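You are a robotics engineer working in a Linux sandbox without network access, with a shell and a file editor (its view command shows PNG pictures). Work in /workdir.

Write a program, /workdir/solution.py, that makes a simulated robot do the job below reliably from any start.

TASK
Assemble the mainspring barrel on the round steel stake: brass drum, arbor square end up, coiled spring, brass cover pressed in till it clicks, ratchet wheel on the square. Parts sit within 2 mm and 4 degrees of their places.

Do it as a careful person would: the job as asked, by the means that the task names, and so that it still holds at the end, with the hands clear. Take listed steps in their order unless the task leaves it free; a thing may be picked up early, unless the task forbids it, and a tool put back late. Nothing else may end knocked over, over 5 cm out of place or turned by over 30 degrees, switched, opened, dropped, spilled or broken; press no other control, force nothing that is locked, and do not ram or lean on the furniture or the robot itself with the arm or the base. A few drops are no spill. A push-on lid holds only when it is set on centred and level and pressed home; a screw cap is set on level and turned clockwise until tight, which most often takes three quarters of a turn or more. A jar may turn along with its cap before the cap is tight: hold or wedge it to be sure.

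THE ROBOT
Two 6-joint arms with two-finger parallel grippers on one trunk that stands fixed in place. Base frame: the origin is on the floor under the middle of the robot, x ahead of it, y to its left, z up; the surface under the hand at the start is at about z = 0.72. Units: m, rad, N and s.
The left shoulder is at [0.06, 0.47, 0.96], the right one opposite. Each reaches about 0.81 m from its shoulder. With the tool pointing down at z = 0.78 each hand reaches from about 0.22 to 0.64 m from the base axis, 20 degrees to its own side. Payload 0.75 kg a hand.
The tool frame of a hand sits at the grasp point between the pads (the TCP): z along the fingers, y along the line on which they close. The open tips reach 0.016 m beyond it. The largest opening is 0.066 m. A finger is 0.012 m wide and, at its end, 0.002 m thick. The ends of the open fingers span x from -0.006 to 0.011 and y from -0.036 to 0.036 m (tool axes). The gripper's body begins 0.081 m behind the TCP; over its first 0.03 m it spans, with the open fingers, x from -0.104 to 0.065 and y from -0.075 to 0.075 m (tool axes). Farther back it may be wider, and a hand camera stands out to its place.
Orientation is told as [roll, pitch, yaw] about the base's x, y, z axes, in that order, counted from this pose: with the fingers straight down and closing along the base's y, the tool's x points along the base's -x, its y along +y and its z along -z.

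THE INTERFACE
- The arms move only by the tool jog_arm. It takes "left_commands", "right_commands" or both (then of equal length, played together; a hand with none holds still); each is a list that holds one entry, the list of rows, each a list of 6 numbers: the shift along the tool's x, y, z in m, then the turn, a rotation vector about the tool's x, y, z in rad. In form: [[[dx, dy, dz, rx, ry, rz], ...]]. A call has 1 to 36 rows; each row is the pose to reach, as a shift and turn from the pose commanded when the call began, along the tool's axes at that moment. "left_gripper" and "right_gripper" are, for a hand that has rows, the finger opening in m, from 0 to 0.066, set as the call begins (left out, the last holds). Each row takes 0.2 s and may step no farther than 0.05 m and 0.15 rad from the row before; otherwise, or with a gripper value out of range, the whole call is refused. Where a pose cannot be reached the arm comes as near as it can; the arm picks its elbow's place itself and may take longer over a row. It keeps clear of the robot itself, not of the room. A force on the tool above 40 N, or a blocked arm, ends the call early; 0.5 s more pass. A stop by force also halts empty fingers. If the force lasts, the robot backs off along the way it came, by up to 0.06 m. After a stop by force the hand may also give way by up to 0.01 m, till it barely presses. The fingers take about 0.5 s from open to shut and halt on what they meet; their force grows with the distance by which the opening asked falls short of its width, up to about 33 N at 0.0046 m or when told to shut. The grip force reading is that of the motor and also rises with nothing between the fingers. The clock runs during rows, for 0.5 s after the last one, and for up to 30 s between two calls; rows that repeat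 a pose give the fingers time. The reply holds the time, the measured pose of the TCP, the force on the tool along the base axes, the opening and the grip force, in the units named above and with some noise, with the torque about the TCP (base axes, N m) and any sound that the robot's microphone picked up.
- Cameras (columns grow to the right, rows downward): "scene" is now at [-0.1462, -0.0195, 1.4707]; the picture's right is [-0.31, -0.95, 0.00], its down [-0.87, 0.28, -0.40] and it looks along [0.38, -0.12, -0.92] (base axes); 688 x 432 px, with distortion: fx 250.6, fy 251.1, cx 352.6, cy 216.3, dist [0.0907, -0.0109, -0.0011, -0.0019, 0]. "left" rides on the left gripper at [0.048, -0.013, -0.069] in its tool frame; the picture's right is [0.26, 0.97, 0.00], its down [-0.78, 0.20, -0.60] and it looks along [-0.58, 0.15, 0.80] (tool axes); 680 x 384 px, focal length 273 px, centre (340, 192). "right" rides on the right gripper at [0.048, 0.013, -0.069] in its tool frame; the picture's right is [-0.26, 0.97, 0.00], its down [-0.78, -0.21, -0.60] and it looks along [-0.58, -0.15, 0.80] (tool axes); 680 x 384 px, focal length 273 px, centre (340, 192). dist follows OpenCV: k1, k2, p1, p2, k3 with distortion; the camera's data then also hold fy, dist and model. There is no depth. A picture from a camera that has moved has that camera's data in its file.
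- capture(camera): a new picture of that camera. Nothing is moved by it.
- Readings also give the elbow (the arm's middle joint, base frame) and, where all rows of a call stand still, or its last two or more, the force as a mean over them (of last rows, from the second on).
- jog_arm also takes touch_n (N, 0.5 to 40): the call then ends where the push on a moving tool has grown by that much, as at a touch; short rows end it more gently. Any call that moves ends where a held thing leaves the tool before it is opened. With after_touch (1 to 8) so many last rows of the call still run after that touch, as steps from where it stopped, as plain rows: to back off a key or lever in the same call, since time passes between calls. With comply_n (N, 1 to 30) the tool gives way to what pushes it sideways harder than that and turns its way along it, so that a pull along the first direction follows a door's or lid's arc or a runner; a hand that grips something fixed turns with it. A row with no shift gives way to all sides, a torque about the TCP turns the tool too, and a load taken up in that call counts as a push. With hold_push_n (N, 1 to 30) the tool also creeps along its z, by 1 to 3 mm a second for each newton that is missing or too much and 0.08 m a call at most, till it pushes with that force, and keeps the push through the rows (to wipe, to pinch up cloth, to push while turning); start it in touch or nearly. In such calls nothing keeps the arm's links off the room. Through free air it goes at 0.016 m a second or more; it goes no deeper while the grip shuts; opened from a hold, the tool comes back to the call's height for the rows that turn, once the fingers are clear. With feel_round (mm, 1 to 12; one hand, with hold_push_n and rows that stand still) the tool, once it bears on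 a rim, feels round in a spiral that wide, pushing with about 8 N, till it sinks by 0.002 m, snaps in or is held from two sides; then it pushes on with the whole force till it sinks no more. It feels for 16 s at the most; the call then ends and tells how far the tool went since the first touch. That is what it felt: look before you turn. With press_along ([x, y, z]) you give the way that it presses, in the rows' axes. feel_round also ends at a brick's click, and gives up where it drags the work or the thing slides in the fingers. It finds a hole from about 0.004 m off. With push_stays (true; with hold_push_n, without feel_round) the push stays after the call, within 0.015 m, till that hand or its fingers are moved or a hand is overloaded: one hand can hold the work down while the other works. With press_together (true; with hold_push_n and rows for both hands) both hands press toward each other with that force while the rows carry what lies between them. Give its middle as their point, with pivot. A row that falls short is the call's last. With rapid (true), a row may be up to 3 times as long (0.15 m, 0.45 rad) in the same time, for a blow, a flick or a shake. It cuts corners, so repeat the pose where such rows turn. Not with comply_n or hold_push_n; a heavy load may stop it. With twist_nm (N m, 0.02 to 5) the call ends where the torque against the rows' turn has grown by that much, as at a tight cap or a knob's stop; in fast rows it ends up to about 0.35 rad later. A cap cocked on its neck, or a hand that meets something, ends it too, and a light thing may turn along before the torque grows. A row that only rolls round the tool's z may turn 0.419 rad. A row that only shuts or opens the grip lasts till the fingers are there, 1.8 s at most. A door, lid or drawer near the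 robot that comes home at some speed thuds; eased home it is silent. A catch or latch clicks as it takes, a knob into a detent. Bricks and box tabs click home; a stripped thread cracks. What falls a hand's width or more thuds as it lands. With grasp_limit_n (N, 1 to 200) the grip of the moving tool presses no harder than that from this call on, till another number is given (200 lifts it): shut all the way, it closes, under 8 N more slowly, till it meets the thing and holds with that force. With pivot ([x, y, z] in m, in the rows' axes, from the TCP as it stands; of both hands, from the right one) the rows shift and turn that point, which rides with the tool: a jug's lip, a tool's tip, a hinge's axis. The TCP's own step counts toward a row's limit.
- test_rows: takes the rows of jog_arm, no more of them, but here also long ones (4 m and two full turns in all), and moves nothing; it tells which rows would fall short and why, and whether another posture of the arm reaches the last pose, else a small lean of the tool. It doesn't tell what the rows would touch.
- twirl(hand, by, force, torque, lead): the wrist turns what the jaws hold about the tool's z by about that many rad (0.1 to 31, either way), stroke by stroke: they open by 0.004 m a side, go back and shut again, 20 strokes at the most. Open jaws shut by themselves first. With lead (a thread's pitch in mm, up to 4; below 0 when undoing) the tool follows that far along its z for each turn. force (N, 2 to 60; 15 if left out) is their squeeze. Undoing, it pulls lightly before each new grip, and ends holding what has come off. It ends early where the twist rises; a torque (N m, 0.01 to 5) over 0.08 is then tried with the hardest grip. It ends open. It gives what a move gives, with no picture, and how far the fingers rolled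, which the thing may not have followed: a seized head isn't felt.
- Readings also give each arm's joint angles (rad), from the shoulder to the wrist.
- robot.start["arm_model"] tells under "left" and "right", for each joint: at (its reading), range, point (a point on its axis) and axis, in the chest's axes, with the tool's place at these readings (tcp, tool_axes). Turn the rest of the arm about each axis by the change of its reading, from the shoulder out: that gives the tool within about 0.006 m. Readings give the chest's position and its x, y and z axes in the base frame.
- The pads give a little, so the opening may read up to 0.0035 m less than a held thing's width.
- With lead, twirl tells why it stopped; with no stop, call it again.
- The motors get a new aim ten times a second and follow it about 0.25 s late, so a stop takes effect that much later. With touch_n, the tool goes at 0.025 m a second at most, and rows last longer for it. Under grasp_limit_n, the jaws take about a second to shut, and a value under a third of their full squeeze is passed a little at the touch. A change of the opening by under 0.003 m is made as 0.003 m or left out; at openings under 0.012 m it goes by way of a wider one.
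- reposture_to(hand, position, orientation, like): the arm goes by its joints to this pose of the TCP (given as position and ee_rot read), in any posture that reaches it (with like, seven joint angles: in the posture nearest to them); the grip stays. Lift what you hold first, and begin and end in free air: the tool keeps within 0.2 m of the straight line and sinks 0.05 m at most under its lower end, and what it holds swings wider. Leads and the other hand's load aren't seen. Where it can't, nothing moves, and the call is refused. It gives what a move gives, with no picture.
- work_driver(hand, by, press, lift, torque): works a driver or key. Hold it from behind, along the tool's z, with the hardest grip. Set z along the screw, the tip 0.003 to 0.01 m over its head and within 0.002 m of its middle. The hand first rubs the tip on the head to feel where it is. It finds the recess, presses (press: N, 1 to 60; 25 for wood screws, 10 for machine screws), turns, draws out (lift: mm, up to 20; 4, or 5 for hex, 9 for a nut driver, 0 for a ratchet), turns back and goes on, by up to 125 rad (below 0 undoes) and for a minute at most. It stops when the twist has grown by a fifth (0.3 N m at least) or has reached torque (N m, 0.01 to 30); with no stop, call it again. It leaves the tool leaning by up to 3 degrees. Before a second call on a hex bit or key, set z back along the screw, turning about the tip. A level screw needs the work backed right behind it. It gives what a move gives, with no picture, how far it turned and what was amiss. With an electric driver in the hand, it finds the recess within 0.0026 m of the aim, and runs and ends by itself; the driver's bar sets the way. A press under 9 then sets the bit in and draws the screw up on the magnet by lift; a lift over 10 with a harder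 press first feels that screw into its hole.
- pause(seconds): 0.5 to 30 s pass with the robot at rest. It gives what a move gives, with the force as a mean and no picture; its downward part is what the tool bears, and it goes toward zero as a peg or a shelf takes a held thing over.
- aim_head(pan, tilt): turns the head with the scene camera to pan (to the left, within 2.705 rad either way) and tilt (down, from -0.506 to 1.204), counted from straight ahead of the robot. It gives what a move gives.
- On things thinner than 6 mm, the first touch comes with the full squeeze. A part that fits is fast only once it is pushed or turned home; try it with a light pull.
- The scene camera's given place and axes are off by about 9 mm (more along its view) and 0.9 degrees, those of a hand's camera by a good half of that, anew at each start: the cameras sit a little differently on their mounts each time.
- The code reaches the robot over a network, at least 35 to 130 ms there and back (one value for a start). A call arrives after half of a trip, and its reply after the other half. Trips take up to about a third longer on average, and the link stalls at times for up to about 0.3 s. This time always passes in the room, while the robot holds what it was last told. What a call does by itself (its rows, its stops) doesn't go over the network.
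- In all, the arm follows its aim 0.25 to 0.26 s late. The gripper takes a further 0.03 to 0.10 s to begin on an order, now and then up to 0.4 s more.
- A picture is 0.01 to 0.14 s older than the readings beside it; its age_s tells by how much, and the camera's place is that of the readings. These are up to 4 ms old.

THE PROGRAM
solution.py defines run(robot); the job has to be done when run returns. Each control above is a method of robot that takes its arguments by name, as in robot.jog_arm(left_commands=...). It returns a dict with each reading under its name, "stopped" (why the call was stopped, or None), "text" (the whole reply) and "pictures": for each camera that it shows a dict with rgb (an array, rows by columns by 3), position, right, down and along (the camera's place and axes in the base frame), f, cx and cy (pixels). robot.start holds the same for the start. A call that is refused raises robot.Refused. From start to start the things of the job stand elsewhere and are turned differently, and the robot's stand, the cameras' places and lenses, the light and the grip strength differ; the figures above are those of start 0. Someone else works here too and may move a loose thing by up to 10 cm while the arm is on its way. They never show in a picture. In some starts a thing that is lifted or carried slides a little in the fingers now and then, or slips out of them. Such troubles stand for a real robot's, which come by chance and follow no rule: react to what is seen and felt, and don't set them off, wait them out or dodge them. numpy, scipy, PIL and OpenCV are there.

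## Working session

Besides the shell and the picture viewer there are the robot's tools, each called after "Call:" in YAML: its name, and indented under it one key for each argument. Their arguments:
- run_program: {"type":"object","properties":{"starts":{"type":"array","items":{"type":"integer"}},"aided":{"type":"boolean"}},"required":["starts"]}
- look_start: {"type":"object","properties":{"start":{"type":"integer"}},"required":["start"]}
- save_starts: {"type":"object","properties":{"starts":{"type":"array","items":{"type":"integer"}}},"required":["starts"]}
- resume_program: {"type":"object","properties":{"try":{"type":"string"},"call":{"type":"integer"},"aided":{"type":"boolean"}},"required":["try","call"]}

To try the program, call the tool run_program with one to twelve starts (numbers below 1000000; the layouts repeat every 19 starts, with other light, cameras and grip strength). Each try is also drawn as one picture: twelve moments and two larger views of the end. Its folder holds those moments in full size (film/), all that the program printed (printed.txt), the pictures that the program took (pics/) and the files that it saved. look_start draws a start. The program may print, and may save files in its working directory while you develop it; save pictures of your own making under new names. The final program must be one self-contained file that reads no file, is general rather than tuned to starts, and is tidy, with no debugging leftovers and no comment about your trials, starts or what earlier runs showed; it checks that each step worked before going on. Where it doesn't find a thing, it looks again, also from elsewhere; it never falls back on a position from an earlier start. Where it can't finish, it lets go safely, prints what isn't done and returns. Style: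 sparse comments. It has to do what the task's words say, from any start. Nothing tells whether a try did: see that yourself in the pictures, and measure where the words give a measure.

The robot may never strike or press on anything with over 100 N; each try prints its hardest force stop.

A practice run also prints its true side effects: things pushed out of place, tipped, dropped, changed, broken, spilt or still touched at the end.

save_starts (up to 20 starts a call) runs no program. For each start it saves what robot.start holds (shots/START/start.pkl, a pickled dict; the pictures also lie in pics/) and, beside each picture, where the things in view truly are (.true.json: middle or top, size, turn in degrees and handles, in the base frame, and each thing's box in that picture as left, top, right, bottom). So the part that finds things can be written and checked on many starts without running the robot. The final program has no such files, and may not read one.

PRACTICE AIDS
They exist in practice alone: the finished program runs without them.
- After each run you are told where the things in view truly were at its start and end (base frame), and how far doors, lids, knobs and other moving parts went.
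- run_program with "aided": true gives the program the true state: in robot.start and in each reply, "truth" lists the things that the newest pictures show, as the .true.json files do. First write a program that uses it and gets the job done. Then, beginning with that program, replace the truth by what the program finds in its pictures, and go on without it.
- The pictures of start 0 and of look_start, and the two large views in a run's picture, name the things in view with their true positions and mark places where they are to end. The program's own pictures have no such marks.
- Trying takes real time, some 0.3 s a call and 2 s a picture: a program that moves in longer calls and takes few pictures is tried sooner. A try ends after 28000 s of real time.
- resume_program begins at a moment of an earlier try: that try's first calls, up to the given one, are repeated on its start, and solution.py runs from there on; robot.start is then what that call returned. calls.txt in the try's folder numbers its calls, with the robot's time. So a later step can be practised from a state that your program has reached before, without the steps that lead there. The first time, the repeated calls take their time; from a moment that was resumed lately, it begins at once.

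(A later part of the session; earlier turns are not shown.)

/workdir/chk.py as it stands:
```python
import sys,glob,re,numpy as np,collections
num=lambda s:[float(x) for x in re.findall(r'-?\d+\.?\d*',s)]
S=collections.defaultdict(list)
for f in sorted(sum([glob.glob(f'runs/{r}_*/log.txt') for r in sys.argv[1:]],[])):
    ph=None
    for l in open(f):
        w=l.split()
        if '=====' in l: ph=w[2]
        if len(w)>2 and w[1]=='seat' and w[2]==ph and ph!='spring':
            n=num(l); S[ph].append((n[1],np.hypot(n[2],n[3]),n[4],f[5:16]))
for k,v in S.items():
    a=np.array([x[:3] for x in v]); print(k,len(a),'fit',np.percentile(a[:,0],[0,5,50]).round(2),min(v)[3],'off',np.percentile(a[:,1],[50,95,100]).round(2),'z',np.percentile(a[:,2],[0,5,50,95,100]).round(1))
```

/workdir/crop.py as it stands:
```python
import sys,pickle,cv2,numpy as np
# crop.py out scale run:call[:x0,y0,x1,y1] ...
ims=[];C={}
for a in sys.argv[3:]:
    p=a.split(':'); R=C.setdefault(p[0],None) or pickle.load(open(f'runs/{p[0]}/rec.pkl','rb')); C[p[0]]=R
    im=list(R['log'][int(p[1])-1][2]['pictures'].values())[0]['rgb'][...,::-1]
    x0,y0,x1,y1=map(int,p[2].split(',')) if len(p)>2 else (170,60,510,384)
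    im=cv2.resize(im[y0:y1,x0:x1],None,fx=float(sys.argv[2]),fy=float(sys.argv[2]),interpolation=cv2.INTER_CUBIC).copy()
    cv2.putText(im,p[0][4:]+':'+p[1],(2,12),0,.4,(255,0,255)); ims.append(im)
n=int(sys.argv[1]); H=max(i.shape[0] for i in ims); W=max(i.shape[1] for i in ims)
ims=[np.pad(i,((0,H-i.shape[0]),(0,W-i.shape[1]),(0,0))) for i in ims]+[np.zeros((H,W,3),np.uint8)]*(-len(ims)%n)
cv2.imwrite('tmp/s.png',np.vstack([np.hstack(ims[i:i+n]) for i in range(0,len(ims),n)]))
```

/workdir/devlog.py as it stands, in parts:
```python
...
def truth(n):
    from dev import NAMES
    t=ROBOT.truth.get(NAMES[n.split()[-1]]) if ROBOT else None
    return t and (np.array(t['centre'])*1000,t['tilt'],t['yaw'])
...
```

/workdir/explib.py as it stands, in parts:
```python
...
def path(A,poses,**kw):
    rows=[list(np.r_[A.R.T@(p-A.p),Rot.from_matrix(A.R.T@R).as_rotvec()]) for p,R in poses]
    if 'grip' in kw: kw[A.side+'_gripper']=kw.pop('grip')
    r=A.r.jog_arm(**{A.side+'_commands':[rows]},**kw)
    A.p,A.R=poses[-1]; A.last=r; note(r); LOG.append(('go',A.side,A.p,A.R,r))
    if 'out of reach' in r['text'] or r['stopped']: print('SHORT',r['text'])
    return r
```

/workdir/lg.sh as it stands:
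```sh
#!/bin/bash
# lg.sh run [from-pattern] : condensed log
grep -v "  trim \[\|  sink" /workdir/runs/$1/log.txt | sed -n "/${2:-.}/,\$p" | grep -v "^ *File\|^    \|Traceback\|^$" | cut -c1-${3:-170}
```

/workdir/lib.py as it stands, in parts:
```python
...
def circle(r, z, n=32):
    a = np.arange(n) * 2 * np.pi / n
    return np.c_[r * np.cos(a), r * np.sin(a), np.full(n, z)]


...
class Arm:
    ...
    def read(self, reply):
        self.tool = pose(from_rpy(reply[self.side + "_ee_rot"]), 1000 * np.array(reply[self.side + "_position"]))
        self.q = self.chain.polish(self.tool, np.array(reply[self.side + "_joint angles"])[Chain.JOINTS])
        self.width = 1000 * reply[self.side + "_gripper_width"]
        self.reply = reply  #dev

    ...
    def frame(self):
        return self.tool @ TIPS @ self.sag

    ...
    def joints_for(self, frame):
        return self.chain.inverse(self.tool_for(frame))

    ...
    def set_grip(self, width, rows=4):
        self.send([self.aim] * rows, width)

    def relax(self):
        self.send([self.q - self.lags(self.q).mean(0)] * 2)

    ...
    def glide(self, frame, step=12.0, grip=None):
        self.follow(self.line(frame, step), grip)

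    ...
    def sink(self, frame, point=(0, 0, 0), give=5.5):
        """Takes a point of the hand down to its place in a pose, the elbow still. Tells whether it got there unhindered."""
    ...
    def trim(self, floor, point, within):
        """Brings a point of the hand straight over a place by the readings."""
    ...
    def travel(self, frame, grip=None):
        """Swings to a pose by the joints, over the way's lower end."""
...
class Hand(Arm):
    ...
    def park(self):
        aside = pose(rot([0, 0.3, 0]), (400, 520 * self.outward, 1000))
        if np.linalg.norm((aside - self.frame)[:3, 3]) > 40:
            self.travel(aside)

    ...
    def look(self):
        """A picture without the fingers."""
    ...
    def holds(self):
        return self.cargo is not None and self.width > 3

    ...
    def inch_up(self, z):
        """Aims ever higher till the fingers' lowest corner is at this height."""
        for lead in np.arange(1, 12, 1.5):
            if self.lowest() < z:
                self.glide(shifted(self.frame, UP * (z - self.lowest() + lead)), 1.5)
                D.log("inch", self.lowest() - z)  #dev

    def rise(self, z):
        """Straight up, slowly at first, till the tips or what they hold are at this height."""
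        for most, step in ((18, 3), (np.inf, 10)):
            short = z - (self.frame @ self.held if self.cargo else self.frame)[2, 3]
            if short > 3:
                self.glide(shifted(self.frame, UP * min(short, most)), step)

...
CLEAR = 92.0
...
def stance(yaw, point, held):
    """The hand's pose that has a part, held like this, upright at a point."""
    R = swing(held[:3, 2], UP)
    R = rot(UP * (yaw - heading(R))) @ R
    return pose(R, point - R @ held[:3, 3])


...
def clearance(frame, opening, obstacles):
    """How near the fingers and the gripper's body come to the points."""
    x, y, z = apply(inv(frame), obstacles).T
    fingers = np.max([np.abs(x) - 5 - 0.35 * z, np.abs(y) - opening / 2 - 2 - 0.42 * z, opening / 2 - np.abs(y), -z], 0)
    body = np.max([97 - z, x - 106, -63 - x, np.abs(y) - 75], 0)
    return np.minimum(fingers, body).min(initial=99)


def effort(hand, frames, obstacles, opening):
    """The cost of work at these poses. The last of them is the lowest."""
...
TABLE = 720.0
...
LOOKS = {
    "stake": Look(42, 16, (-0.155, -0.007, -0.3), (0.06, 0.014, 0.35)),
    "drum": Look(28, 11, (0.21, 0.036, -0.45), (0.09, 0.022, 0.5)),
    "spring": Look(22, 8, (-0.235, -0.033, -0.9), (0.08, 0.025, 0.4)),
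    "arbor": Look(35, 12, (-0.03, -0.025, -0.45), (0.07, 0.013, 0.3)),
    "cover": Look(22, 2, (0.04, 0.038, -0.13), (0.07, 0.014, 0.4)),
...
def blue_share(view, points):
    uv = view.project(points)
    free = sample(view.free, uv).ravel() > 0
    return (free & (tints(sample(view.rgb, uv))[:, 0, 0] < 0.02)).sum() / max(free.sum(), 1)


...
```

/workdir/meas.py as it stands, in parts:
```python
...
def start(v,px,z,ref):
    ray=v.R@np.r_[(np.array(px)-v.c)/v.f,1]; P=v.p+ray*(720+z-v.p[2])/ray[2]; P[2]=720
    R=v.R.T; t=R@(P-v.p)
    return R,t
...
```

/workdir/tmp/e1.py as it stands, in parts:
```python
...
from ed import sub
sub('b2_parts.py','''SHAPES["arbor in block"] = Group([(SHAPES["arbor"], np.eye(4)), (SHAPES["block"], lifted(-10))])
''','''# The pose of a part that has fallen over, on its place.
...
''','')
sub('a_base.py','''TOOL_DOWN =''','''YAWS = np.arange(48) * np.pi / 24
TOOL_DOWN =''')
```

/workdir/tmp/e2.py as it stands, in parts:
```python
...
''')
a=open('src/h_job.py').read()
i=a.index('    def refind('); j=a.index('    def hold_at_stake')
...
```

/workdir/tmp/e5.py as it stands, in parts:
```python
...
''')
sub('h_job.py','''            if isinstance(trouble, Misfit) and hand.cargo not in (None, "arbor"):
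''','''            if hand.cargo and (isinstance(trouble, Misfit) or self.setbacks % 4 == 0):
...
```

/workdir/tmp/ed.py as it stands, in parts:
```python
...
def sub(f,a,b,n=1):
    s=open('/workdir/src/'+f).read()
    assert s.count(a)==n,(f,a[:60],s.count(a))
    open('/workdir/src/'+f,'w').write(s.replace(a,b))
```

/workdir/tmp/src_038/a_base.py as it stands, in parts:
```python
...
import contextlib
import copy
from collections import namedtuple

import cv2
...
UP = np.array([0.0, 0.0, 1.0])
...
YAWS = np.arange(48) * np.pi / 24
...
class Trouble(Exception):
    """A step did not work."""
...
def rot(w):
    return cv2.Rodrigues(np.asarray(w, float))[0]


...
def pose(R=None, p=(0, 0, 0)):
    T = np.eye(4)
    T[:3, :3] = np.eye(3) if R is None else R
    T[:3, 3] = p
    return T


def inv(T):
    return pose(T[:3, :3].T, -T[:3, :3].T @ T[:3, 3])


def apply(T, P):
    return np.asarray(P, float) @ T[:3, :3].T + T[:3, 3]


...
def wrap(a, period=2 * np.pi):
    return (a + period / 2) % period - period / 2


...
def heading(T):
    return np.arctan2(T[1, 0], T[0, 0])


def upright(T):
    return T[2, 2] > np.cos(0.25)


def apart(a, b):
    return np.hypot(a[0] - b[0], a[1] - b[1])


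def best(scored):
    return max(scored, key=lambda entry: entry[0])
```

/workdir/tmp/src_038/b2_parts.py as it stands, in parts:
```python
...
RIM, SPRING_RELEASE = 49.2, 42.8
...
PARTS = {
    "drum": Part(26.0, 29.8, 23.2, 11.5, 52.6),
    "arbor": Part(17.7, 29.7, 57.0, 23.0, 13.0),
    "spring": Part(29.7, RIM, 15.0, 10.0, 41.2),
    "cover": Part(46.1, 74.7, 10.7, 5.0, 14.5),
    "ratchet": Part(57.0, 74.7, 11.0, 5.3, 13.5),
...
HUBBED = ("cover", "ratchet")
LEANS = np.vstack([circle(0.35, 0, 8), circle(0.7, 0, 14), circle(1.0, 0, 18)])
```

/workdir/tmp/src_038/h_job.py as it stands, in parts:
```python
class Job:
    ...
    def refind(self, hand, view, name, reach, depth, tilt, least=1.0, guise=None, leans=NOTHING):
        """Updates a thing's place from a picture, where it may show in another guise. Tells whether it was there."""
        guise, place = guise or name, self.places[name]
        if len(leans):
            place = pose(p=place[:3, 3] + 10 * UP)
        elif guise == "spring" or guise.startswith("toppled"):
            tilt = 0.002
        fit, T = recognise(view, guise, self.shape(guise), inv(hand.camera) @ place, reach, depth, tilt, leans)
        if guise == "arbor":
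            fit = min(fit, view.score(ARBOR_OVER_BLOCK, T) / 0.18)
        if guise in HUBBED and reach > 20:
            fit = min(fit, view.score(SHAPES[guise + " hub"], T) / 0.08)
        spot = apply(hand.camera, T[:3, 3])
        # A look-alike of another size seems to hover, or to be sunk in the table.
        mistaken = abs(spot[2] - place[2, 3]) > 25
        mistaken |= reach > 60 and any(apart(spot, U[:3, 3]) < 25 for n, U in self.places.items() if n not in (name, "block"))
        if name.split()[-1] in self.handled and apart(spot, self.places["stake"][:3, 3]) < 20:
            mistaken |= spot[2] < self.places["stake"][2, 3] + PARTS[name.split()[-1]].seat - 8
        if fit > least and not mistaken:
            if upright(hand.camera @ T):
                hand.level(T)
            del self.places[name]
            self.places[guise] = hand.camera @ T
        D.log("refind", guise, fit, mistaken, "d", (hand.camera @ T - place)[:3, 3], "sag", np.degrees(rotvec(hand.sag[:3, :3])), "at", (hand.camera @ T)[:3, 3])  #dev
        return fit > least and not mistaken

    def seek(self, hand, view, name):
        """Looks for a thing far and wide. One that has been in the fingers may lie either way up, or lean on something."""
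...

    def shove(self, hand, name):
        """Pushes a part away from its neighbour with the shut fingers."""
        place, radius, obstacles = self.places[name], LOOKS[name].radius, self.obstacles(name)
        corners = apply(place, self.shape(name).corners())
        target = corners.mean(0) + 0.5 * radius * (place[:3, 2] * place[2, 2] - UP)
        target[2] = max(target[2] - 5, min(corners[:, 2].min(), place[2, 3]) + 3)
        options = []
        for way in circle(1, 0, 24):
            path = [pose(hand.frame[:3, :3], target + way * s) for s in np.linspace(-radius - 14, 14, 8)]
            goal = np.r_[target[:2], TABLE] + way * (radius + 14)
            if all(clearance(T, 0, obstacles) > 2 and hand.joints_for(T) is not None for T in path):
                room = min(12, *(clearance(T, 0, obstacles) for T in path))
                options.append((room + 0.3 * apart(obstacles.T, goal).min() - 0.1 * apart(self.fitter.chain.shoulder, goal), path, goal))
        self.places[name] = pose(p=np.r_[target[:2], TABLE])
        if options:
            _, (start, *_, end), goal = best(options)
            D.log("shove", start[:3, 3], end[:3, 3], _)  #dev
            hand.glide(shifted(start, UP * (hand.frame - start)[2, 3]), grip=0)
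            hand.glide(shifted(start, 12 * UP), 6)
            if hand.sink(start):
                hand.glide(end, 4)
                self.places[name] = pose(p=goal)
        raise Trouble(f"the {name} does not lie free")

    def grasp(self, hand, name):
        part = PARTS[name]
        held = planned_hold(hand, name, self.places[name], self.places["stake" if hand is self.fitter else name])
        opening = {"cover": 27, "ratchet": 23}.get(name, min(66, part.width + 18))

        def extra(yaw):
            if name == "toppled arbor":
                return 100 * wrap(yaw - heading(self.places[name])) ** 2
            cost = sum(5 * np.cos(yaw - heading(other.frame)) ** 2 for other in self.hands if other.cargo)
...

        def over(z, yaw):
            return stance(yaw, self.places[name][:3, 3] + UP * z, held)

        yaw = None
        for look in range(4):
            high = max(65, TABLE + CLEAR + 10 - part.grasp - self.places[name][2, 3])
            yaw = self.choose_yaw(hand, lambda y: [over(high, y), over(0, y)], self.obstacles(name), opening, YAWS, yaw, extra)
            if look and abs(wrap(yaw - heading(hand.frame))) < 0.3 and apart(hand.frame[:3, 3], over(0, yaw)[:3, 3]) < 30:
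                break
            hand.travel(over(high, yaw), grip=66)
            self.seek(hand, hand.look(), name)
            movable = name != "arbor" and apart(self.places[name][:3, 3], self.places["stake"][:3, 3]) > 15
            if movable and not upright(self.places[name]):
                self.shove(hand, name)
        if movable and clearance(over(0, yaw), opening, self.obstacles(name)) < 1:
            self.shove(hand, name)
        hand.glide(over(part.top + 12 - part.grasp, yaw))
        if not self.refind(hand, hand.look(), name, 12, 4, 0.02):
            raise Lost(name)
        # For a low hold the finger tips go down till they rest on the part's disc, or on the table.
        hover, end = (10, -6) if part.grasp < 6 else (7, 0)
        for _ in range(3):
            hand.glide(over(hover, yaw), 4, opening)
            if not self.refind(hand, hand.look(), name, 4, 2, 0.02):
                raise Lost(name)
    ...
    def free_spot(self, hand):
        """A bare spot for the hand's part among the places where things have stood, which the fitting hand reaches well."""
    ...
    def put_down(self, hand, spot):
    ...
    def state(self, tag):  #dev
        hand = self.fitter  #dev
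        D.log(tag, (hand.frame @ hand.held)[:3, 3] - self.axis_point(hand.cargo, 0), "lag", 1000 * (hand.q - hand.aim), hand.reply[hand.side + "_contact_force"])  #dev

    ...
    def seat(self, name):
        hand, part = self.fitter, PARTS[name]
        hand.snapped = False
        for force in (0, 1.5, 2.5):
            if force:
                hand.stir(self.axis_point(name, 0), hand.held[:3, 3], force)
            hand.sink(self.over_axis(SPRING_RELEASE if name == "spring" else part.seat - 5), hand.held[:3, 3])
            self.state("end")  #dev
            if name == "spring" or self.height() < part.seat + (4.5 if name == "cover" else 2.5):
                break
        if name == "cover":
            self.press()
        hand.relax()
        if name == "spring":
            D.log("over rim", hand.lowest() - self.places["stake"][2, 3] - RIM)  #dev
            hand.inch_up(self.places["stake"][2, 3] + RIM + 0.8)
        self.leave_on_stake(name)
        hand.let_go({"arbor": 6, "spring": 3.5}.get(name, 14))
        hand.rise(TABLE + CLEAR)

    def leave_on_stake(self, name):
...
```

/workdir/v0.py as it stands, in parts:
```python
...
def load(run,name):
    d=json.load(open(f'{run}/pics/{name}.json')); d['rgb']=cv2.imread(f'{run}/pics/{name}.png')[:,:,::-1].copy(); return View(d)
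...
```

```bash
cd /workdir; for s in 138 139 144 145 149; do echo "--- $s"; grep "=====\| down \| end \[\|stirred\| press " runs/039_start$s/log.txt | grep -v "trim end" | awk '/===== (drum|arbor|spring|cover|ratchet)/{printf "%s: ", $3; next} {print}' | cut -c1-150 | grep -v "^[0-9 ]* press" ; done | head -70
```

```text
--- 138
drum:  55 down [1.0 -0.3 25.4] lag [-2.6 1.6 2.3 3.5 11.1 2.2] [-1.3, 0.6, 8.6]
 58 end [1.0 -0.3 25.5] lag [-1.8 -1.2 8.7 -8.1 6.0 2.7] [-2.1, 1.4, 9.8]
arbor:  96 down [2.4 0.2 26.8] lag [1.4 -3.0 7.9 -8.3 3.1 -7.0] [-3.0, 0.4, 9.9]
102 end [1.0 0.2 16.8] lag [3.3 1.1 5.8 -7.6 6.4 -0.3] [-5.1, 2.7, 11.0]
spring: 135 down [0.3 -0.4 43.0] lag [-2.2 1.1 10.5 2.9 -4.5 2.9] [1.6, -1.5, 1.1]
135 end [0.3 -0.4 43.0] lag [-2.2 1.1 10.5 2.9 -4.5 2.9] [1.6, -1.5, 1.1]
cover: 178 down [-0.4 0.9 65.3] lag [3.0 7.3 6.3 4.1 8.5 -2.5] [-5.2, 5.1, 1.4]
184 end [1.4 -0.7 47.8] lag [-2.5 -4.6 2.1 3.7 10.1 -2.9] [-3.5, 4.2, 8.2]
ratchet: 370 down [-0.5 1.0 65.3] lag [-3.3 5.7 3.5 5.1 8.7 -9.2] [-3.1, 3.5, 1.9]
375 end [1.2 -0.4 58.9] lag [-3.6 -6.2 3.6 2.6 6.5 -6.3] [-6.0, 4.4, 11.4]
--- 139
drum: 103 down [1.8 -2.1 25.1] lag [-1.4 15.5 -8.4 8.1 15.8 -4.2] [-7.1, 8.1, 8.7]
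106 end [0.5 -0.7 25.2] lag [-2.0 8.2 -10.5 5.7 4.3 -3.2] [2.0, 1.0, 4.1]
arbor: 145 down [0.7 -3.1 28.6] lag [6.7 3.9 -1.3 1.0 -6.8 -1.9] [-0.5, 0.3, 9.1]
146 stirred [-2.5 1.4 20.0] lag [3.4 13.8 2.5 9.7 5.6 -1.2] [-3.8, 6.8, 1.3]
151 end [2.6 -0.5 18.4] lag [-2.0 4.2 7.8 -4.0 3.9 -1.4] [-3.2, 8.0, 5.5]
spring: 194 down [0.3 0.7 41.0] lag [5.4 14.0 6.2 8.7 7.6 -0.2] [-6.3, 6.0, 1.8]
194 end [0.3 0.7 41.0] lag [5.4 14.0 6.2 8.7 7.6 -0.2] [-6.3, 6.0, 1.8]
cover: 274 down [-1.2 0.4 66.0] lag [2.1 13.6 11.5 5.2 1.7 -1.0] [-6.5, 7.8, 0.6]
280 end [1.9 -1.4 47.1] lag [5.8 1.4 7.2 -1.1 2.8 7.2] [-1.8, -0.6, 11.8]
ratchet: 365 down [-0.5 0.9 66.5] lag [2.6 14.3 -1.6 -0.7 10.0 10.7] [-3.5, 2.8, 2.3]
370 end [2.0 -0.8 57.7] lag [4.8 2.1 4.8 6.8 -9.2 5.9] [4.0, -3.2, 11.5]
--- 144
drum: 107 down [1.1 -0.8 25.8] lag [-2.2 1.2 14.3 -2.8 1.7 10.8] [-4.6, 8.6, 9.0]
110 end [1.4 -1.0 25.6] lag [-1.2 2.3 6.0 0.2 4.1 6.0] [-3.3, 3.5, 6.7]
arbor: 152 down [0.7 -0.3 24.5] lag [-2.0 3.4 11.7 5.0 3.7 -2.2] [-7.7, 11.9, 4.6]
155 end [1.9 -0.7 24.4] lag [-1.9 -2.4 12.1 -6.4 1.1 3.1] [-2.6, 5.0, 7.5]
159 end [0.1 0.3 16.3] lag [2.0 2.0 7.3 -1.4 12.2 -6.9] [-7.9, 7.3, 8.6]
spring: 236 down [0.3 -0.2 42.3] lag [-2.9 5.8 15.8 0.9 -8.2 -2.9] [-2.4, 4.9, 2.0]
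236 end [0.3 -0.2 42.3] lag [-2.9 5.8 15.8 0.9 -8.2 -2.9] [-2.4, 4.9, 2.0]
cover: 280 down [-0.2 -0.2 66.8] lag [-1.0 9.7 5.7 -1.4 9.3 3.2] [-3.1, 4.6, 1.5]
287 end [0.8 -1.0 47.6] lag [2.4 -2.6 12.1 -2.0 3.5 4.7] [-1.5, -2.1, 12.8]
ratchet: 331 down [0.4 -0.3 66.6] lag [1.6 7.8 7.4 4.9 3.9 -3.2] [-2.7, 3.3, 1.2]
336 end [1.2 -1.4 57.7] lag [-2.5 -0.7 4.5 0.6 -2.1 -5.3] [-3.3, 5.7, 6.7]
--- 145
drum:  55 down [1.3 -1.1 25.3] lag [2.6 4.7 8.4 -2.1 6.3 7.3] [-4.2, 2.5, 7.6]
 58 end [1.4 -1.1 25.1] lag [-3.1 2.4 7.5 -5.4 7.0 11.7] [-3.6, 3.9, 8.9]
arbor:  97 down [-0.1 -0.5 22.0] lag [-2.1 6.7 5.7 1.9 -2.4 3.7] [-0.8, 0.4, 1.3]
102 end [0.5 -0.2 16.4] lag [5.0 2.0 2.8 -4.4 6.8 -1.4] [-3.4, 1.4, 10.6]
spring: 178 down [-0.8 -0.3 43.2] lag [-1.9 9.9 3.7 5.1 3.8 -0.1] [-1.0, 1.8, 2.4]
178 end [-0.8 -0.3 43.2] lag [-1.9 9.9 3.7 5.1 3.8 -0.1] [-1.0, 1.8, 2.4]
cover: 255 down [-0.3 -0.4 66.1] lag [-2.1 8.9 3.4 -2.5 -0.6 -0.2] [0.5, 0.2, 2.0]
262 end [1.0 -1.2 48.2] lag [4.0 0.5 0.7 -1.4 9.3 -2.7] [-3.7, 4.3, 9.0]
ratchet: 301 down [0.6 0.7 65.5] lag [3.1 8.9 5.8 -6.4 0.1 5.5] [1.2, -1.5, 1.5]
306 end [1.2 -0.6 58.2] lag [3.0 -1.7 5.0 -3.4 4.9 4.8] [1.4, 0.6, 9.5]
--- 149
drum:  56 down [1.9 -2.0 30.6] lag [-3.0 -0.8 8.4 -4.9 -4.3 9.0] [-3.6, 6.9, 5.2]
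 60 stirred [1.3 0.5 25.9] lag [-3.7 1.6 4.1 -7.1 9.9 9.6] [-3.8, 5.8, 10.8]
 63 end [1.4 0.6 25.8] lag [-4.1 2.8 2.6 -6.0 15.7 7.2] [-5.3, 7.5, 9.8]
arbor:  95 down [-0.5 0.4 20.4] lag [-3.0 7.5 8.7 6.2 -3.8 0.0] [-3.3, 5.2, 0.8]
 99 end [0.6 0.0 16.7] lag [3.0 -2.1 5.0 -5.9 4.5 -1.6] [-7.8, 8.8, 8.2]
spring: 158 down [-0.0 -0.6 43.2] lag [-3.6 6.7 7.0 7.4 -3.3 1.3] [-0.1, -0.9, 2.1]
158 end [-0.0 -0.6 43.2] lag [-3.6 6.7 7.0 7.4 -3.3 1.3] [-0.1, -0.9, 2.1]
cover: 196 down [0.9 -0.8 67.0] lag [-3.9 6.8 10.4 5.9 -0.1 1.2] [-2.7, 4.5, 0.9]
204 end [0.8 -0.3 47.4] lag [-3.6 -1.5 9.5 -3.6 9.0 4.0] [-7.9, 10.6, 10.2]
ratchet: 245 down [0.3 -0.1 67.0] lag [0.7 7.1 6.0 3.1 -3.9 -8.5] [-0.3, -0.1, 2.0]
251 end [1.0 -1.0 58.3] lag [-2.6 -4.0 7.4 0.1 5.3 -0.6] [-7.3, 6.1, 11.3]
```

```bash
cd /workdir; python3 chk.py 039 034; ./lg.sh 038_start133 "===== cover" 150 | grep -v "seat \|^.*lag\|opened" | grep -v "refind.* 0\.[0-9][0-9] " | sed -n '10,75p'
```

```text
drum 24 fit [1.7  1.87 2.12] 034_start12 off [0.14 0.4  0.45] z [25.7 25.7 26.  26.4 26.4]
arbor 24 fit [1.49 1.57 1.96] 034_start12 off [0.22 0.36 0.4 ] z [17.6 17.6 17.7 17.9 18. ]
cover 23 fit [1.94 2.2  2.46] 034_start12 off [0.14 0.59 1.  ] z [45.5 45.6 45.9 46.3 46.4]
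ratchet 23 fit [1.3  1.51 1.79] 039_start14 off [0.22 1.38 1.75] z [56.9 57.2 58.1 58.6 58.9]
183 spot [320.0 60.0 720.0]
190 yaw right 4.71 cost 0.91 [1.0 0.9 1.3 0.5 0.6 2.2]
207 yaw left 4.58 cost 0.17 [1.1 1.1 0.9 -0.2 1.6 -0.5]
209 refind cover 1.87 False d [6.7 7.2 7.6] sag [2.8 -0.9 -3.0] at [326.0 70.8 724.0]
210 yaw left 4.58 cost -0.99 [1.1 1.1 0.9 -0.2 1.5 -0.5]
212 refind cover 1.94 False d [-2.8 -0.8 -0.8] sag [1.7 -1.5 -3.5] at [323.2 69.9 723.2]
214 refind cover 1.91 False d [0.4 -0.3 0.1] sag [1.8 -1.6 -3.5] at [323.6 69.7 723.3]
223 grasp miss [0.1 0.5 -0.1]
225 gripped 14.00 [-1.6 -1.0 5.5] 33.20
228 held cover 1.97 [-0.8 -1.7 5.4] tilt [-25.9 -0.1] spin -63.34 w 14.00
229 yaw left 3.14 cost -0.86 [1.1 0.9 1.1 -0.5 1.0 -1.7]
231 held cover 1.93 [-0.9 -1.8 5.3] tilt [-25.2 0.0] spin -63.23 w 14.00
231 refind stake 1.51 False d [-0.4 -0.8 0.8] sag [3.7 0.8 -2.5] at [423.4 1.6 721.2]
235 STAGED cover 46.52 219.89 landed (array([380., -29., 742.]), 65, -76.0) stake (array([420.,   0., 735.]), 0, -90.0)
235 TROUBLE Trouble('staged')
237 yaw left 3.27 cost 23.52 [1.1 1.1 0.8 -0.5 1.2 -1.6]
239 refind stake 1.51 False d [2.2 -0.7 -0.6] sag [4.1 0.2 -2.3] at [425.6 0.9 720.5]
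239 refind cover 1.02 True d [-96.2 -96.1 -75.6] sag [4.1 0.2 -2.3] at [290.5 -123.4 644.4]
239 refind cover 1.02 True d [-96.2 -96.1 -75.6] sag [4.1 0.2 -2.3] at [290.5 -123.4 644.4]
239 refind cover 1.50 False d [1.5 3.7 9.8] sag [4.1 0.2 -2.3] at [388.2 -23.6 739.8]
239 shove [349.6 -10.5 728.0] [392.9 -35.5 728.0] [array([[ -0.9 ,   0.13,  -0.42, 355.8 ],
246 TROUBLE Trouble('the cover does not lie free')
249 yaw left 3.01 cost 30.31 [1.1 1.2 0.8 -0.5 1.0 -1.9]
251 refind stake 1.40 False d [1.5 1.1 -2.4] sag [4.2 1.4 -2.3] at [427.1 2.0 718.1]
251 refind cover 1.15 True d [-127.5 -65.0 -76.9] sag [4.2 1.4 -2.3] at [284.4 -111.5 643.1]
251 TROUBLE Lost('the cover was not found')
252 yaw left 1.44 cost 10.54 [0.8 0.9 1.2 0.4 0.8 2.0]
255 refind stake 1.57 False d [-5.7 -0.1 -2.7] sag [-0.4 2.3 -4.6] at [421.4 1.9 715.4]
255 refind cover 1.71 True d [-7.0 0.3 -13.8] sag [-0.4 2.3 -4.6] at [420.1 2.3 748.5]
255 refind toppled cover 1.62 False d [-1.5 -1.3 18.2] sag [-0.4 2.3 -4.6] at [425.5 0.7 780.5]
255 TROUBLE Trouble('the cover lies another way up')
257 yaw right 5.11 cost 1.54 [0.8 1.0 1.0 0.5 1.1 1.7]
259 refind stake 1.53 False d [1.9 -5.1 -0.8] sag [1.5 0.6 0.7] at [423.3 -3.2 714.6]
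259 refind cover 1.55 False d [-2.7 -1.8 6.9] sag [-0.7 1.9 -0.4] at [422.8 -1.1 787.3]
259 TROUBLE Trouble('the cover lies another way up')
261 yaw left 2.49 cost 5.27 [1.0 0.7 1.4 -0.3 0.6 -2.5]
264 refind stake 1.60 False d [2.8 5.8 2.4] sag [2.4 3.2 -3.0] at [426.1 2.6 717.0]
264 refind cover 1.64 False d [3.1 5.0 -1.1] sag [2.6 1.6 -3.0] at [425.9 3.9 786.3]
265 yaw left 2.49 cost 3.64 [1.0 0.8 1.3 -0.3 0.7 -2.6]
267 refind cover 1.68 False d [2.3 1.2 -2.2] sag [1.1 2.6 -3.7] at [428.2 5.1 784.1]
269 refind cover 1.54 False d [1.2 0.4 -0.4] sag [0.9 3.9 -3.8] at [429.4 5.6 783.6]
273 grasp miss [1.8 0.0 -5.1]
275 refind cover 1.48 False d [0.8 0.1 0.0] sag [0.4 4.5 -4.0] at [430.2 5.7 783.7]
279 grasp miss [-0.6 0.3 -7.2]
281 refind cover 1.50 False d [0.7 -0.1 -3.9] sag [-0.2 4.5 -4.3] at [430.9 5.6 779.8]
288 grasp miss [0.4 -1.0 -9.8]
288 TROUBLE Trouble('the fingers did not get to the cover')
291 yaw left 3.53 cost 7.02 [1.0 1.0 0.8 -0.4 1.3 -1.5]
293 refind stake 1.55 False d [-1.4 0.4 3.1] sag [3.7 0.9 -2.5] at [424.7 3.0 720.1]
293 refind cover 1.54 False d [-4.6 4.6 7.8] sag [0.3 2.5 -4.0] at [426.4 10.2 787.6]
294 yaw left 1.44 cost 6.90 [0.8 0.8 1.2 0.4 0.9 2.1]
297 refind stake 1.55 False d [-2.3 -0.5 -4.0] sag [-0.9 2.2 -4.8] at [422.4 2.5 716.0]
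297 refind cover 1.53 False d [0.9 -11.0 -3.3] sag [-3.4 4.0 -5.9] at [427.2 -0.7 784.2]
298 yaw left 1.83 cost 8.98 [0.8 0.8 1.2 0.3 0.8 2.6]
300 refind stake 1.49 False d [0.6 0.0 -0.7] sag [0.2 2.8 -4.3] at [423.0 2.5 715.3]
300 refind cover 1.59 False d [-2.5 1.8 -9.8] sag [0.3 2.2 -4.2] at [424.7 1.1 774.4]
301 yaw left 1.83 cost 5.40 [0.8 0.8 1.3 0.3 0.7 2.6]
303 refind cover 1.59 False d [1.1 0.4 4.8] sag [1.9 1.7 -3.5] at [425.9 1.5 779.2]
305 refind cover 1.66 False d [-1.2 -0.4 -1.0] sag [2.4 1.2 -3.3] at [424.7 1.1 778.2]
309 grasp miss [0.4 0.9 -6.3]
311 refind cover 1.66 False d [-0.2 0.0 -0.2] sag [2.6 1.1 -3.1] at [424.5 1.1 777.9]
315 grasp miss [0.5 0.3 -4.9]
317 refind cover 1.65 False d [-0.2 -0.2 -1.1] sag [1.7 0.5 -3.5] at [424.3 0.9 776.9]
320 grasp miss [0.9 0.5 -6.2]
320 TROUBLE Trouble('the fingers did not get to the cover')
323 yaw left 1.18 cost 6.73 [0.8 0.9 1.1 0.5 1.0 1.8]
```

```bash
cd /workdir; python3 crop.py 2 0.8 038_start133:239 038_start133:251 038_start133:255 038_start133:264
```

```text
(no output)
```

View /workdir/tmp/s.png

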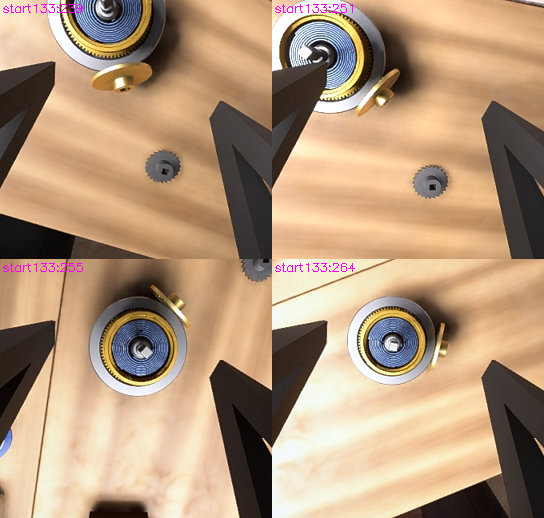

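```bash
cd /workdir; ./lg.sh 038_start136 "===== cover" 200 | grep -v "seat \|^.*lag\|opened" | awk '$1>=215 && $1<=240'; cat tmp/sol_drop.py; sed -n 1,200p src/g_survey.py | head -30; grep -n "def blue_share" -A8 src/*.py; grep -n "def corners" -A8 src/b1_shape.py; grep -n "def recognise" -A32 src/b3_view.py
```

```text
220 grasp miss [-1.8 0.8 0.0]
222 gripped 14.60 [-1.2 -4.5 5.3] 33.10
225 held cover 1.92 [-0.6 -4.7 5.1] tilt [-26.6 0.5] spin -83.04 w 14.60
226 yaw left 4.19 cost -0.83 [1.0 0.9 1.0 -0.4 1.4 -1.0]
228 held cover 2.06 [-0.6 -4.4 5.3] tilt [-27.7 0.1] spin -82.95 w 14.60
228 refind stake 1.76 False d [-0.0 -0.2 0.2] sag [-0.6 -1.7 -1.8] at [420.7 99.8 721.2]
229 TOLD ['left hand out of reach, approached as far as the arm can: row 7 (row 7: joint 2 at its end (1 is at the shoulder); short by 0.004 m and 0.017 rad)']
229 TROUBLE Trouble('the left arm stopped short: out of reach')
232 yaw left 4.19 cost 0.04 [1.0 1.0 1.0 -0.5 1.4 -0.9]
234 held cover 2.08 [-0.6 -4.5 5.3] tilt [-27.8 0.1] spin -82.92 w 14.60
234 refind stake 1.70 False d [0.3 -0.4 -0.4] sag [-0.4 -1.7 -1.7] at [421.1 99.3 720.8]
235 TOLD ['left hand out of reach, approached as far as the arm can: row 8 (row 8: joint 2 at its end (1 is at the shoulder); short by 0.007 m and 0.052 rad)']
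235 TROUBLE Trouble('the left arm stopped short: out of reach')
238 yaw left 4.19 cost -0.66 [1.0 1.0 1.0 -0.5 1.4 -0.9]
240 held cover 2.09 [-0.6 -4.6 5.4] tilt [-27.8 0.0] spin -82.92 w 14.60
240 refind stake 1.73 False d [0.3 -0.2 0.0] sag [-0.3 -1.9 -1.6] at [421.5 99.2 720.8]
import sys; sys.path.insert(0,'/workdir')
import numpy as np, lib, devlog
from lib import *
class Staged(Job):
    def enter(self,name):
        if self.plan.get(name):
            lo,hi=self.plan[name].pop(0)
            hand=self.fitter
            self.inspect()
            r,a=self.rng.uniform(lo,hi),self.rng.uniform(0,2*np.pi)
            stake=self.places['stake'][:3,3]
            toward=np.arctan2(*(np.array([330,20])-stake[:2])[::-1])
            a=toward+self.rng.uniform(-1.7,1.7)
            hand.glide(stance(self.stake_yaw,stake+rot(UP*a)[:,0]*r+UP*(CLEAR+3),hand.held))
            hand.set_grip(hand.width+5); hand.set_grip(0)
            self.robot.capture(camera='scene')
            devlog.log('STAGED',name,r,np.degrees(a),'landed',devlog.truth(name),'stake',devlog.truth('stake'))
            t=devlog.truth(name); print('staged',name,round(r),None if t is None else (t[0].round(),t[1]))
            raise Trouble('staged')
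        return super().enter(name)
def go(robot):
    cfg={}; exec(open('/workdir/tmp/drop_cfg.py').read(),cfg)
    job=Staged(robot); job.plan=cfg['PLAN']; job.rng=np.random.default_rng(int(robot.start['left_position'][0]*1e4)+int(robot.start['pictures']['scene']['rgb'].sum())%1000)
    try: job.assemble(); print('assembled')
    except (Trouble,robot.Refused) as t:
        print('gave up',t); job.give_up()
devlog.checkpoint=lambda job,name,f=devlog.checkpoint: (setattr(job,'__class__',Job),f(job,name),setattr(job,'__class__',Staged))
def run(robot): devlog.wrap_run(robot,go)
TABLE = 720.0
WOOD = np.array([0.15, -0.002, 6.26])
# A thing's radius and middle height; its tint against the table's (red over blue, green, lightness) and that tint's spread.
Look = namedtuple("Look", "radius height tint spread")
LOOKS = {
    "stake": Look(42, 16, (-0.155, -0.007, -0.3), (0.06, 0.014, 0.35)),
    "drum": Look(28, 11, (0.21, 0.036, -0.45), (0.09, 0.022, 0.5)),
    "spring": Look(22, 8, (-0.235, -0.033, -0.9), (0.08, 0.025, 0.4)),
    "arbor": Look(35, 12, (-0.03, -0.025, -0.45), (0.07, 0.013, 0.3)),
    "cover": Look(22, 2, (0.04, 0.038, -0.13), (0.07, 0.014, 0.4)),
    "ratchet": Look(16, 3, (-0.13, -0.005, -0.2), (0.06, 0.014, 0.4)),
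}
LOOKS.update({"toppled " + name: LOOKS[name]._replace(height=10) for name in HUBBED})
LOOKS["toppled arbor"] = LOOKS["ratchet"]._replace(radius=8, height=10)


def tints(rgb):
    red, green, blue = np.moveaxis(rgb, -1, 0)
    total = red + green + blue + 30
    return np.stack([(red - blue) / total, (green - (red + blue) / 2) / total, np.log(total)], -1)


def blue_share(view, points):
    uv = view.project(points)
    free = sample(view.free, uv).ravel() > 0
    return (free & (tints(sample(view.rgb, uv))[:, 0, 0] < 0.02)).sum() / max(free.sum(), 1)


def ring_mean(image, inner, outer):
    """Around each pixel. Complex values are directions at twice their angle, and count as far as they point outward."""
src/g_survey.py:23:def blue_share(view, points):
src/g_survey.py-24-    uv = view.project(points)
src/g_survey.py-25-    free = sample(view.free, uv).ravel() > 0
src/g_survey.py-26-    return (free & (tints(sample(view.rgb, uv))[:, 0, 0] < 0.02)).sum() / max(free.sum(), 1)
src/g_survey.py-27-
src/g_survey.py-28-
src/g_survey.py-29-def ring_mean(image, inner, outer):
src/g_survey.py-30-    """Around each pixel. Complex values are directions at twice their angle, and count as far as they point outward."""
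src/g_survey.py-31-    span = np.arange(-int(outer) - 1, int(outer) + 2)
30:    def corners(self):
31-        return np.vstack([circle(r, z) for r, z in self.rings] + [self.lines.reshape(-1, 3)])
32-
33-    def hides(self, P, eye, skin=0.3):
34-        D = unit(eye - P) + 1e-9
35-        (r0, z0), (r1, z1) = self.faces.transpose(1, 2, 0)[..., None]
36-        z1 = np.where(np.abs(z1 - z0) < 1e-3, z0 + 1e-3, z1)
37-        slope = (r1 - r0) / (z1 - z0)
38-        r = r0 + slope * (P[:, 2] - z0)
--
79:    def corners(self):
80-        return np.vstack([apply(T, shape.corners()) for shape, T in self.members])
81-
82-    def edges(self, eye, step):
83-        points, ways = [], []
84-        for shape, T in self.members:
85-            P, W = shape.edges(apply(inv(T), eye), step)
86-            P, W = apply(T, P), W @ T[:3, :3].T
87-            for other, U in self.members + self.screens:
221:def recognise(view, name, shape, T, reach, depth, tilt, leans=NOTHING):
222-    """Looks for a thing near a pose in the camera's frame, also tipped by the leans. Returns the fit, over 1 if good, and the pose."""
223-    middle, wide = shape.corners()[:, 2].mean(), reach > 20
224-    if name == "spring":
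225-        view = view.softened(1.0)
226-    spins = {"arbor": YAWS[:12], "toppled arbor": YAWS}.get(name, YAWS[:1]) if wide else YAWS[:1]
227-    plain = TOOTHLESS.get(name, shape)
228-    starts = view.candidates(plain, T, reach, depth, spins, 4 if wide else 2) + [T]
229-    for way in circle(0.15, 0, 6) if shape is SHAPES["arbor"] and wide else leans:
230-        starts += view.candidates(plain, T @ lifted(middle) @ pose(rot(way)) @ lifted(-middle), reach, depth, spins[::2], 2)
231-    if len(leans):
232-        starts = [view.fit(plain, C, Prior(C, 8, depth, tilt, height=middle)) for C in starts]
233-        starts = sorted(starts, key=lambda C: -view.score(plain, C))[:5]
234-    if name in TOOTHLESS and wide:
235-        starts = [view.settle(plain, C, Prior(C, 8, depth, tilt, height=middle))[1] for C in starts]
236-        starts = [C @ spun(k * np.pi / 36) for C in starts for k in range(3)]
237-    spin = 0.1 if name in KEYED else 1e-4
238-    score, T, start = best((*view.settle(shape, C, Prior(C, 8, depth, tilt, spin, middle)), C) for C in starts)
239-    if wide and name != "spring" and score > 0.2:
240-        score, T = view.shake(shape, (score, T), Prior(pose(start[:3, :3], T[:3, 3]), 8, 1.5 * depth, tilt, spin, middle), 0.54)
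241-    if name in TOOTHLESS:
242-        hole, T = best((view.score(SQUARE_HOLE, U), U) for U in (T @ spun(k * np.pi / 12) for k in range(-2, 4)))
243-        score += hole
244-    D.show(view, [(shape, T)], f"{name} {score:.2f}")  #dev
245-    return score / {"ratchet": 0.52, "spring": 0.33, "toppled cover": 0.48, "toppled ratchet": 0.52, "toppled arbor": 0.25}.get(name, 0.36), T
```

```bash
cd /workdir; python3 - <<'E'
import pickle,numpy as np
np.set_printoptions(precision=2,suppress=True,linewidth=200)
s=pickle.load(open('shots/0/start.pkl','rb'))
print(np.array(s['arm_model']['left']['range']))
R=pickle.load(open('runs/038_start136/rec.pkl','rb')); L=R['log']
n,kw,r,t=L[228]; print(n,np.array(kw['left_commands'][0])); print(r['left_joint angles'], r['left_position'], L[227][2].get('left_joint angles'), L[226][2].get('left_joint angles'))
R=pickle.load(open('runs/038_start131/rec.pkl','rb')); L=R['log']
n,kw,r,t=L[209]; print(n,np.array(kw['right_commands'][0])[:5]); print(r['right_joint angles'], L[206][2].get('right_joint angles'), r['text'][-300:])
E
```

```text
[[-3.05  3.05]
 [-1.82  1.22]
 [ 0.    0.  ]
 [ 0.03  3.11]
 [-3.05  3.05]
 [-1.83  2.2 ]
 [-3.05  3.05]]
jog_arm [[ 0.    0.01  0.   -0.01  0.    0.01]
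 [ 0.    0.02  0.   -0.01  0.    0.01]
 [ 0.    0.03  0.   -0.    0.01  0.01]
 [ 0.01  0.04  0.   -0.    0.01  0.01]
 [ 0.01  0.06  0.    0.    0.01  0.01]
 [ 0.01  0.07  0.    0.    0.02  0.  ]
 [ 0.01  0.06  0.02  0.06  0.07  0.06]
 [ 0.01  0.05  0.04  0.11  0.12  0.12]
 [ 0.02  0.04  0.05  0.18  0.15  0.17]
 [ 0.02  0.04  0.05  0.18  0.15  0.17]]
[0.977, 1.222, 0.0, 0.393, -0.49, 1.777, -1.169] [0.4463, 0.0629, 0.8234] None [1.047, 0.834, 0.0, 1.107, -0.44, 1.447, -0.915]
jog_arm [[-0.01 -0.    0.01 -0.02 -0.02  0.03]
 [-0.02 -0.    0.02 -0.04 -0.02  0.06]
 [-0.03 -0.    0.03 -0.06 -0.01  0.09]
 [-0.03 -0.    0.04 -0.08 -0.01  0.13]
 [-0.03 -0.    0.05 -0.1   0.    0.16]]
[0.799, 1.002, 0.0, 0.881, 0.045, 0.71, 3.061] [0.794, 0.976, 0.0, 0.85, 0.084, 0.775, 2.972]  the arm can: row 3 (row 3: joint 6 at its end (1 is at the shoulder); short by 0.012 m and 0.052 rad)
right joints allow a turn about the tool's z of: [0.0, -6.109]
chest position: [0.0002, 0.0002, 0.96]
chest axes: [[1.0, 0.0, 0.0], [0.0, 1.0, 0.0], [0.0, 0.0, 1.0]]
head pan, tilt: [-0.002, 0.949]
```

```bash
cd /workdir; python3 - <<'E'
import sys,re; sys.path.insert(0,'tmp')
from ed import sub
s=open('src/h_job.py').read()
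a=s.index('    def shove(self'); b=s.index('    def grasp(self')
new='''    def lift_clear(self, name):
        """Takes a part that leans on something, or lies hard by it, across its whole width to a bare spot."""
        if "arbor" in name or apart(self.places[name][:3, 3], self.places["stake"][:3, 3]) < 15 or any(h.cargo for h in self.hands):
            return
        obstacles, opening, options = self.obstacles(name), min(66, 2 * LOOKS[name].radius + 16), []

        def over(z):
            return stance(yaw, apply(self.places[name], UP * LOOKS[name].height) + UP * z, held)

        for hand, yaw, lean in itertools.product(self.hands, YAWS, (0.15, 0.3, 0.45, 0.6)):
            held = inv(pose(rot([0, lean, 0]), (-1, 0, -2)))
            askew = 100 * (over(0)[:3, 1] @ self.places[name][:3, 2]) ** 2
            options.append((-effort(hand, [over(CLEAR), over(0)], obstacles, opening) - askew, hand, yaw, held))
        _, hand, yaw, held = best(options)
        D.log("lift clear", hand.side, _, yaw, np.arccos(held[2, 2]), clearance(over(0), opening, obstacles), D.truth(name))  #dev
        (self.helper if hand is self.fitter else self.fitter).park()
        hand.travel(over(CLEAR), 66)
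        self.seek(hand, hand.look(), name)
        hand.glide(over(35))
        self.refind(hand, hand.look(), name, 12, 4, 0.04)
        hand.glide(over(20), 4, opening)
        hand.trim(over(15)[:3, 3], (0, 0, 0), 1.5)
        hand.sink(over(-1))
        hand.relax()
        hand.set_grip(0, 6)
        D.log("lift grip", hand.width, (hand.frame - over(0))[:3, 3], D.truth(name))  #dev
        hand.cargo, hand.held = name, held
        if hand.holds():
            hand.rise(TABLE + CLEAR + 15)
            self.put_down(hand, self.free_spot(hand))
            self.places[name] = pose(p=np.r_[self.places[name][:2, 3], TABLE])
        raise Trouble(f"the {name} did not lie free")

'''
open('src/h_job.py','w').write(s[:a]+new+s[b:])
sub('h_job.py','''            movable = name != "arbor" and apart(self.places[name][:3, 3], self.places["stake"][:3, 3]) > 15
            if movable and not upright(self.places[name]):
                self.shove(hand, name)
        if movable and clearance(over(0, yaw), opening, self.obstacles(name)) < 1:
            self.shove(hand, name)
''','''            if not upright(self.places[name]):
                self.lift_clear(name)
        if clearance(over(0, yaw), opening, self.obstacles(name)) < 1:
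            self.lift_clear(name)
''')
sub('h_job.py','''if look and abs(wrap(yaw - heading(hand.frame))) < 0.3 and apart(hand.frame[:3, 3], over(0, yaw)[:3, 3]) < 30:''',
'''if look and np.abs(hand.joints_for(over(high, yaw)) - hand.q).max() < 0.4 and apart(hand.frame[:3, 3], over(0, yaw)[:3, 3]) < 30:''')
sub('h_job.py','''+ PARTS[name.split()[-1]].seat - 8
''','''+ PARTS[name.split()[-1]].seat - 8
            mistaken |= "cover" in name and blue_share(view, apply(T, circle(16, 2.6))) > 0.5
''')
sub('h_job.py','''            hand.inch_up(self.places["stake"][2, 3] + RIM + 0.8)
''','''            hand.inch_up(self.places["stake"][2, 3] + RIM + 0.8)
        if name == "ratchet":
            hand.trim(self.places["stake"][:3, 3], hand.held[:3, 3], 0.4)
            self.state("centred")  #dev
''')
sub('a_base.py','import copy\n','import copy\nimport itertools\n')
sub('b2_parts.py','circle(1.0, 0, 18)])','circle(1.0, 0, 18), circle(1.25, 0, 18)])')
E
python3 build.py; cat tmp/sol_res.py; cat tmp/res_cfg.py; cat tmp/drop_cfg.py; grep -n "" runs/038_start133/calls.txt | sed -n '233,238p'; grep -n "" runs/038_start131/calls.txt | sed -n '283,288p'; grep STAGED runs/038_*/log.txt | cut -c1-140
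```

```text
import sys; sys.path.insert(0,'/workdir')
import numpy as np, lib, devlog
from lib import *
def go(robot):
    cfg={}; exec(open('/workdir/tmp/res_cfg.py').read(),cfg)
    job=devlog.restore(robot,cfg['RUN'],cfg['PART'])
    job.handled=set(job.done); job.doubted={n:[] for n in LOOKS}
    for h in job.hands:
        h.aim,h.astray=h.q,True
        if not h.sags: h.sags=[(h.q,h.sag)]
    cfg['prep'](job)
    for h in job.hands: h.resync()
    try:
        for name in ORDER[ORDER.index(cfg['PART']):ORDER.index(cfg.get('LAST',cfg['PART']))+1]:
            devlog.log('=====',name); job.persist(job.fit,name); job.done.append(name)
        job.fitter.park(); print('done')
    except Trouble as t:
        print('gave up',t); job.give_up()
def run(robot): devlog.wrap_run(robot,go)
from lib import *
RUN,PART,LAST='034_start127','cover','ratchet'
def prep(job):
    job.handled.add('cover'); job.places['cover']=pose(p=(390,9,720)); job.footprints+=[np.array([472,-111])]
PLAN={'cover':[(35,65),(35,60)],'ratchet':[(25,55),(25,55)]}
233:233 320.6 s jog_arm
234:234 322.1 s jog_arm
235:235 322.2 s capture
236:236 324.1 s jog_arm
237:237 324.2 s test_rows
238:238 325.6 s jog_arm
283:283 425.0 s jog_arm
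284:284 426.6 s jog_arm
285:285 426.7 s capture
286:286 428.7 s jog_arm
287:287 430.7 s jog_arm
288:288 430.8 s test_rows
runs/038_start130/log.txt:178 STAGED cover 57.25 -231.93 landed (array([386., 147., 740.]), 45, 61.0) stake (array([420., 100., 735.]), 0, -
runs/038_start130/log.txt:234 STAGED cover 51.73 -149.56 landed (array([375.,  71., 741.]), 52, 136.0) stake (array([420., 100., 735.]), 0, 
runs/038_start130/log.txt:324 STAGED ratchet 37.69 -172.17 landed (array([328.,  77., 725.]), 180, -164.0) stake (array([420., 100., 735.]),
runs/038_start130/log.txt:398 STAGED ratchet 39.97 -110.12 landed (array([419.,  -6., 726.]), 0, -61.0) stake (array([420., 100., 735.]), 0,
runs/038_start131/log.txt:174 STAGED cover 42.96 -59.56 landed (array([501.,  34., 725.]), 180, 1.0) stake (array([470., 100., 735.]), 0, -9
runs/038_start131/log.txt:285 STAGED cover 46.68 -86.43 landed (array([467.,  46., 741.]), 51, -180.0) stake (array([470., 100., 735.]), 0, 
runs/038_start132/log.txt:248 STAGED cover 59.67 -239.53 landed (array([489., 155., 725.]), 0, -47.0) stake (array([520., 100., 735.]), 0, -
runs/038_start132/log.txt:280 STAGED cover 36.83 -202.14 landed (array([427., 118., 725.]), 180, 40.0) stake (array([520., 100., 735.]), 0, 
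runs/038_start132/log.txt:423 STAGED ratchet 25.57 -204.32 landed (array([446., 126., 725.]), 180, 49.0) stake (array([520., 100., 735.]), 0
runs/038_start132/log.txt:514 STAGED ratchet 29.52 -224.96 landed (array([482., 143., 725.]), 180, -18.0) stake (array([520., 100., 735.]), 
runs/038_start133/log.txt:235 STAGED cover 46.52 219.89 landed (array([380., -29., 742.]), 65, -76.0) stake (array([420.,   0., 735.]), 0, -
runs/038_start134/log.txt:253 STAGED cover 64.29 150.76 landed (array([362.,  33., 725.]), 0, -97.0) stake (array([420.,   0., 735.]), 0, -9
runs/038_start134/log.txt:279 STAGED cover 42.67 93.18 landed (array([431.,  85., 725.]), 180, 19.0) stake (array([420.,   0., 735.]), 0, -9
runs/038_start134/log.txt:443 STAGED ratchet 50.99 188.95 landed (array([341., -15., 725.]), 180, -116.0) stake (array([420.,   0., 735.]), 
runs/038_start134/log.txt:521 STAGED ratchet 36.97 191.24 landed (array([ 344., -109.,  727.]), 171, 102.0) stake (array([420.,   0., 735.])
runs/038_start135/log.txt:291 STAGED cover 35.08 -64.33 landed (array([592.,  54., 742.]), 59, 43.0) stake (array([570., 100., 735.]), 0, -9
runs/038_start136/log.txt:375 STAGED ratchet 46.03 -67.74 landed (array([451.,  -6., 726.]), 0, 10.0) stake (array([420., 100., 735.]), 0, -
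runs/038_start136/log.txt:404 STAGED ratchet 26.99 -145.47 landed (array([372.,  67., 725.]), 180, -123.0) stake (array([420., 100., 735.]),
runs/038_start137/log.txt:215 STAGED cover 48.00 252.73 landed (array([454., -51., 741.]), 52, 150.0) stake (array([470.,   0., 735.]), 0, -
runs/038_start137/log.txt:261 STAGED cover 41.59 75.83 landed (array([484.,  70., 725.]), 180, -172.0) stake (array([470.,   0., 735.]), 0, 
runs/038_start137/log.txt:445 STAGED ratchet 29.41 162.64 landed (array([399., -28., 728.]), 155, -101.0) stake (array([470.,   0., 735.]), 
runs/038_start137/log.txt:503 STAGED ratchet 39.16 182.53 landed (array([390., -15., 725.]), 180, 8.0) stake (array([470.,   0., 735.]), 0, 
```

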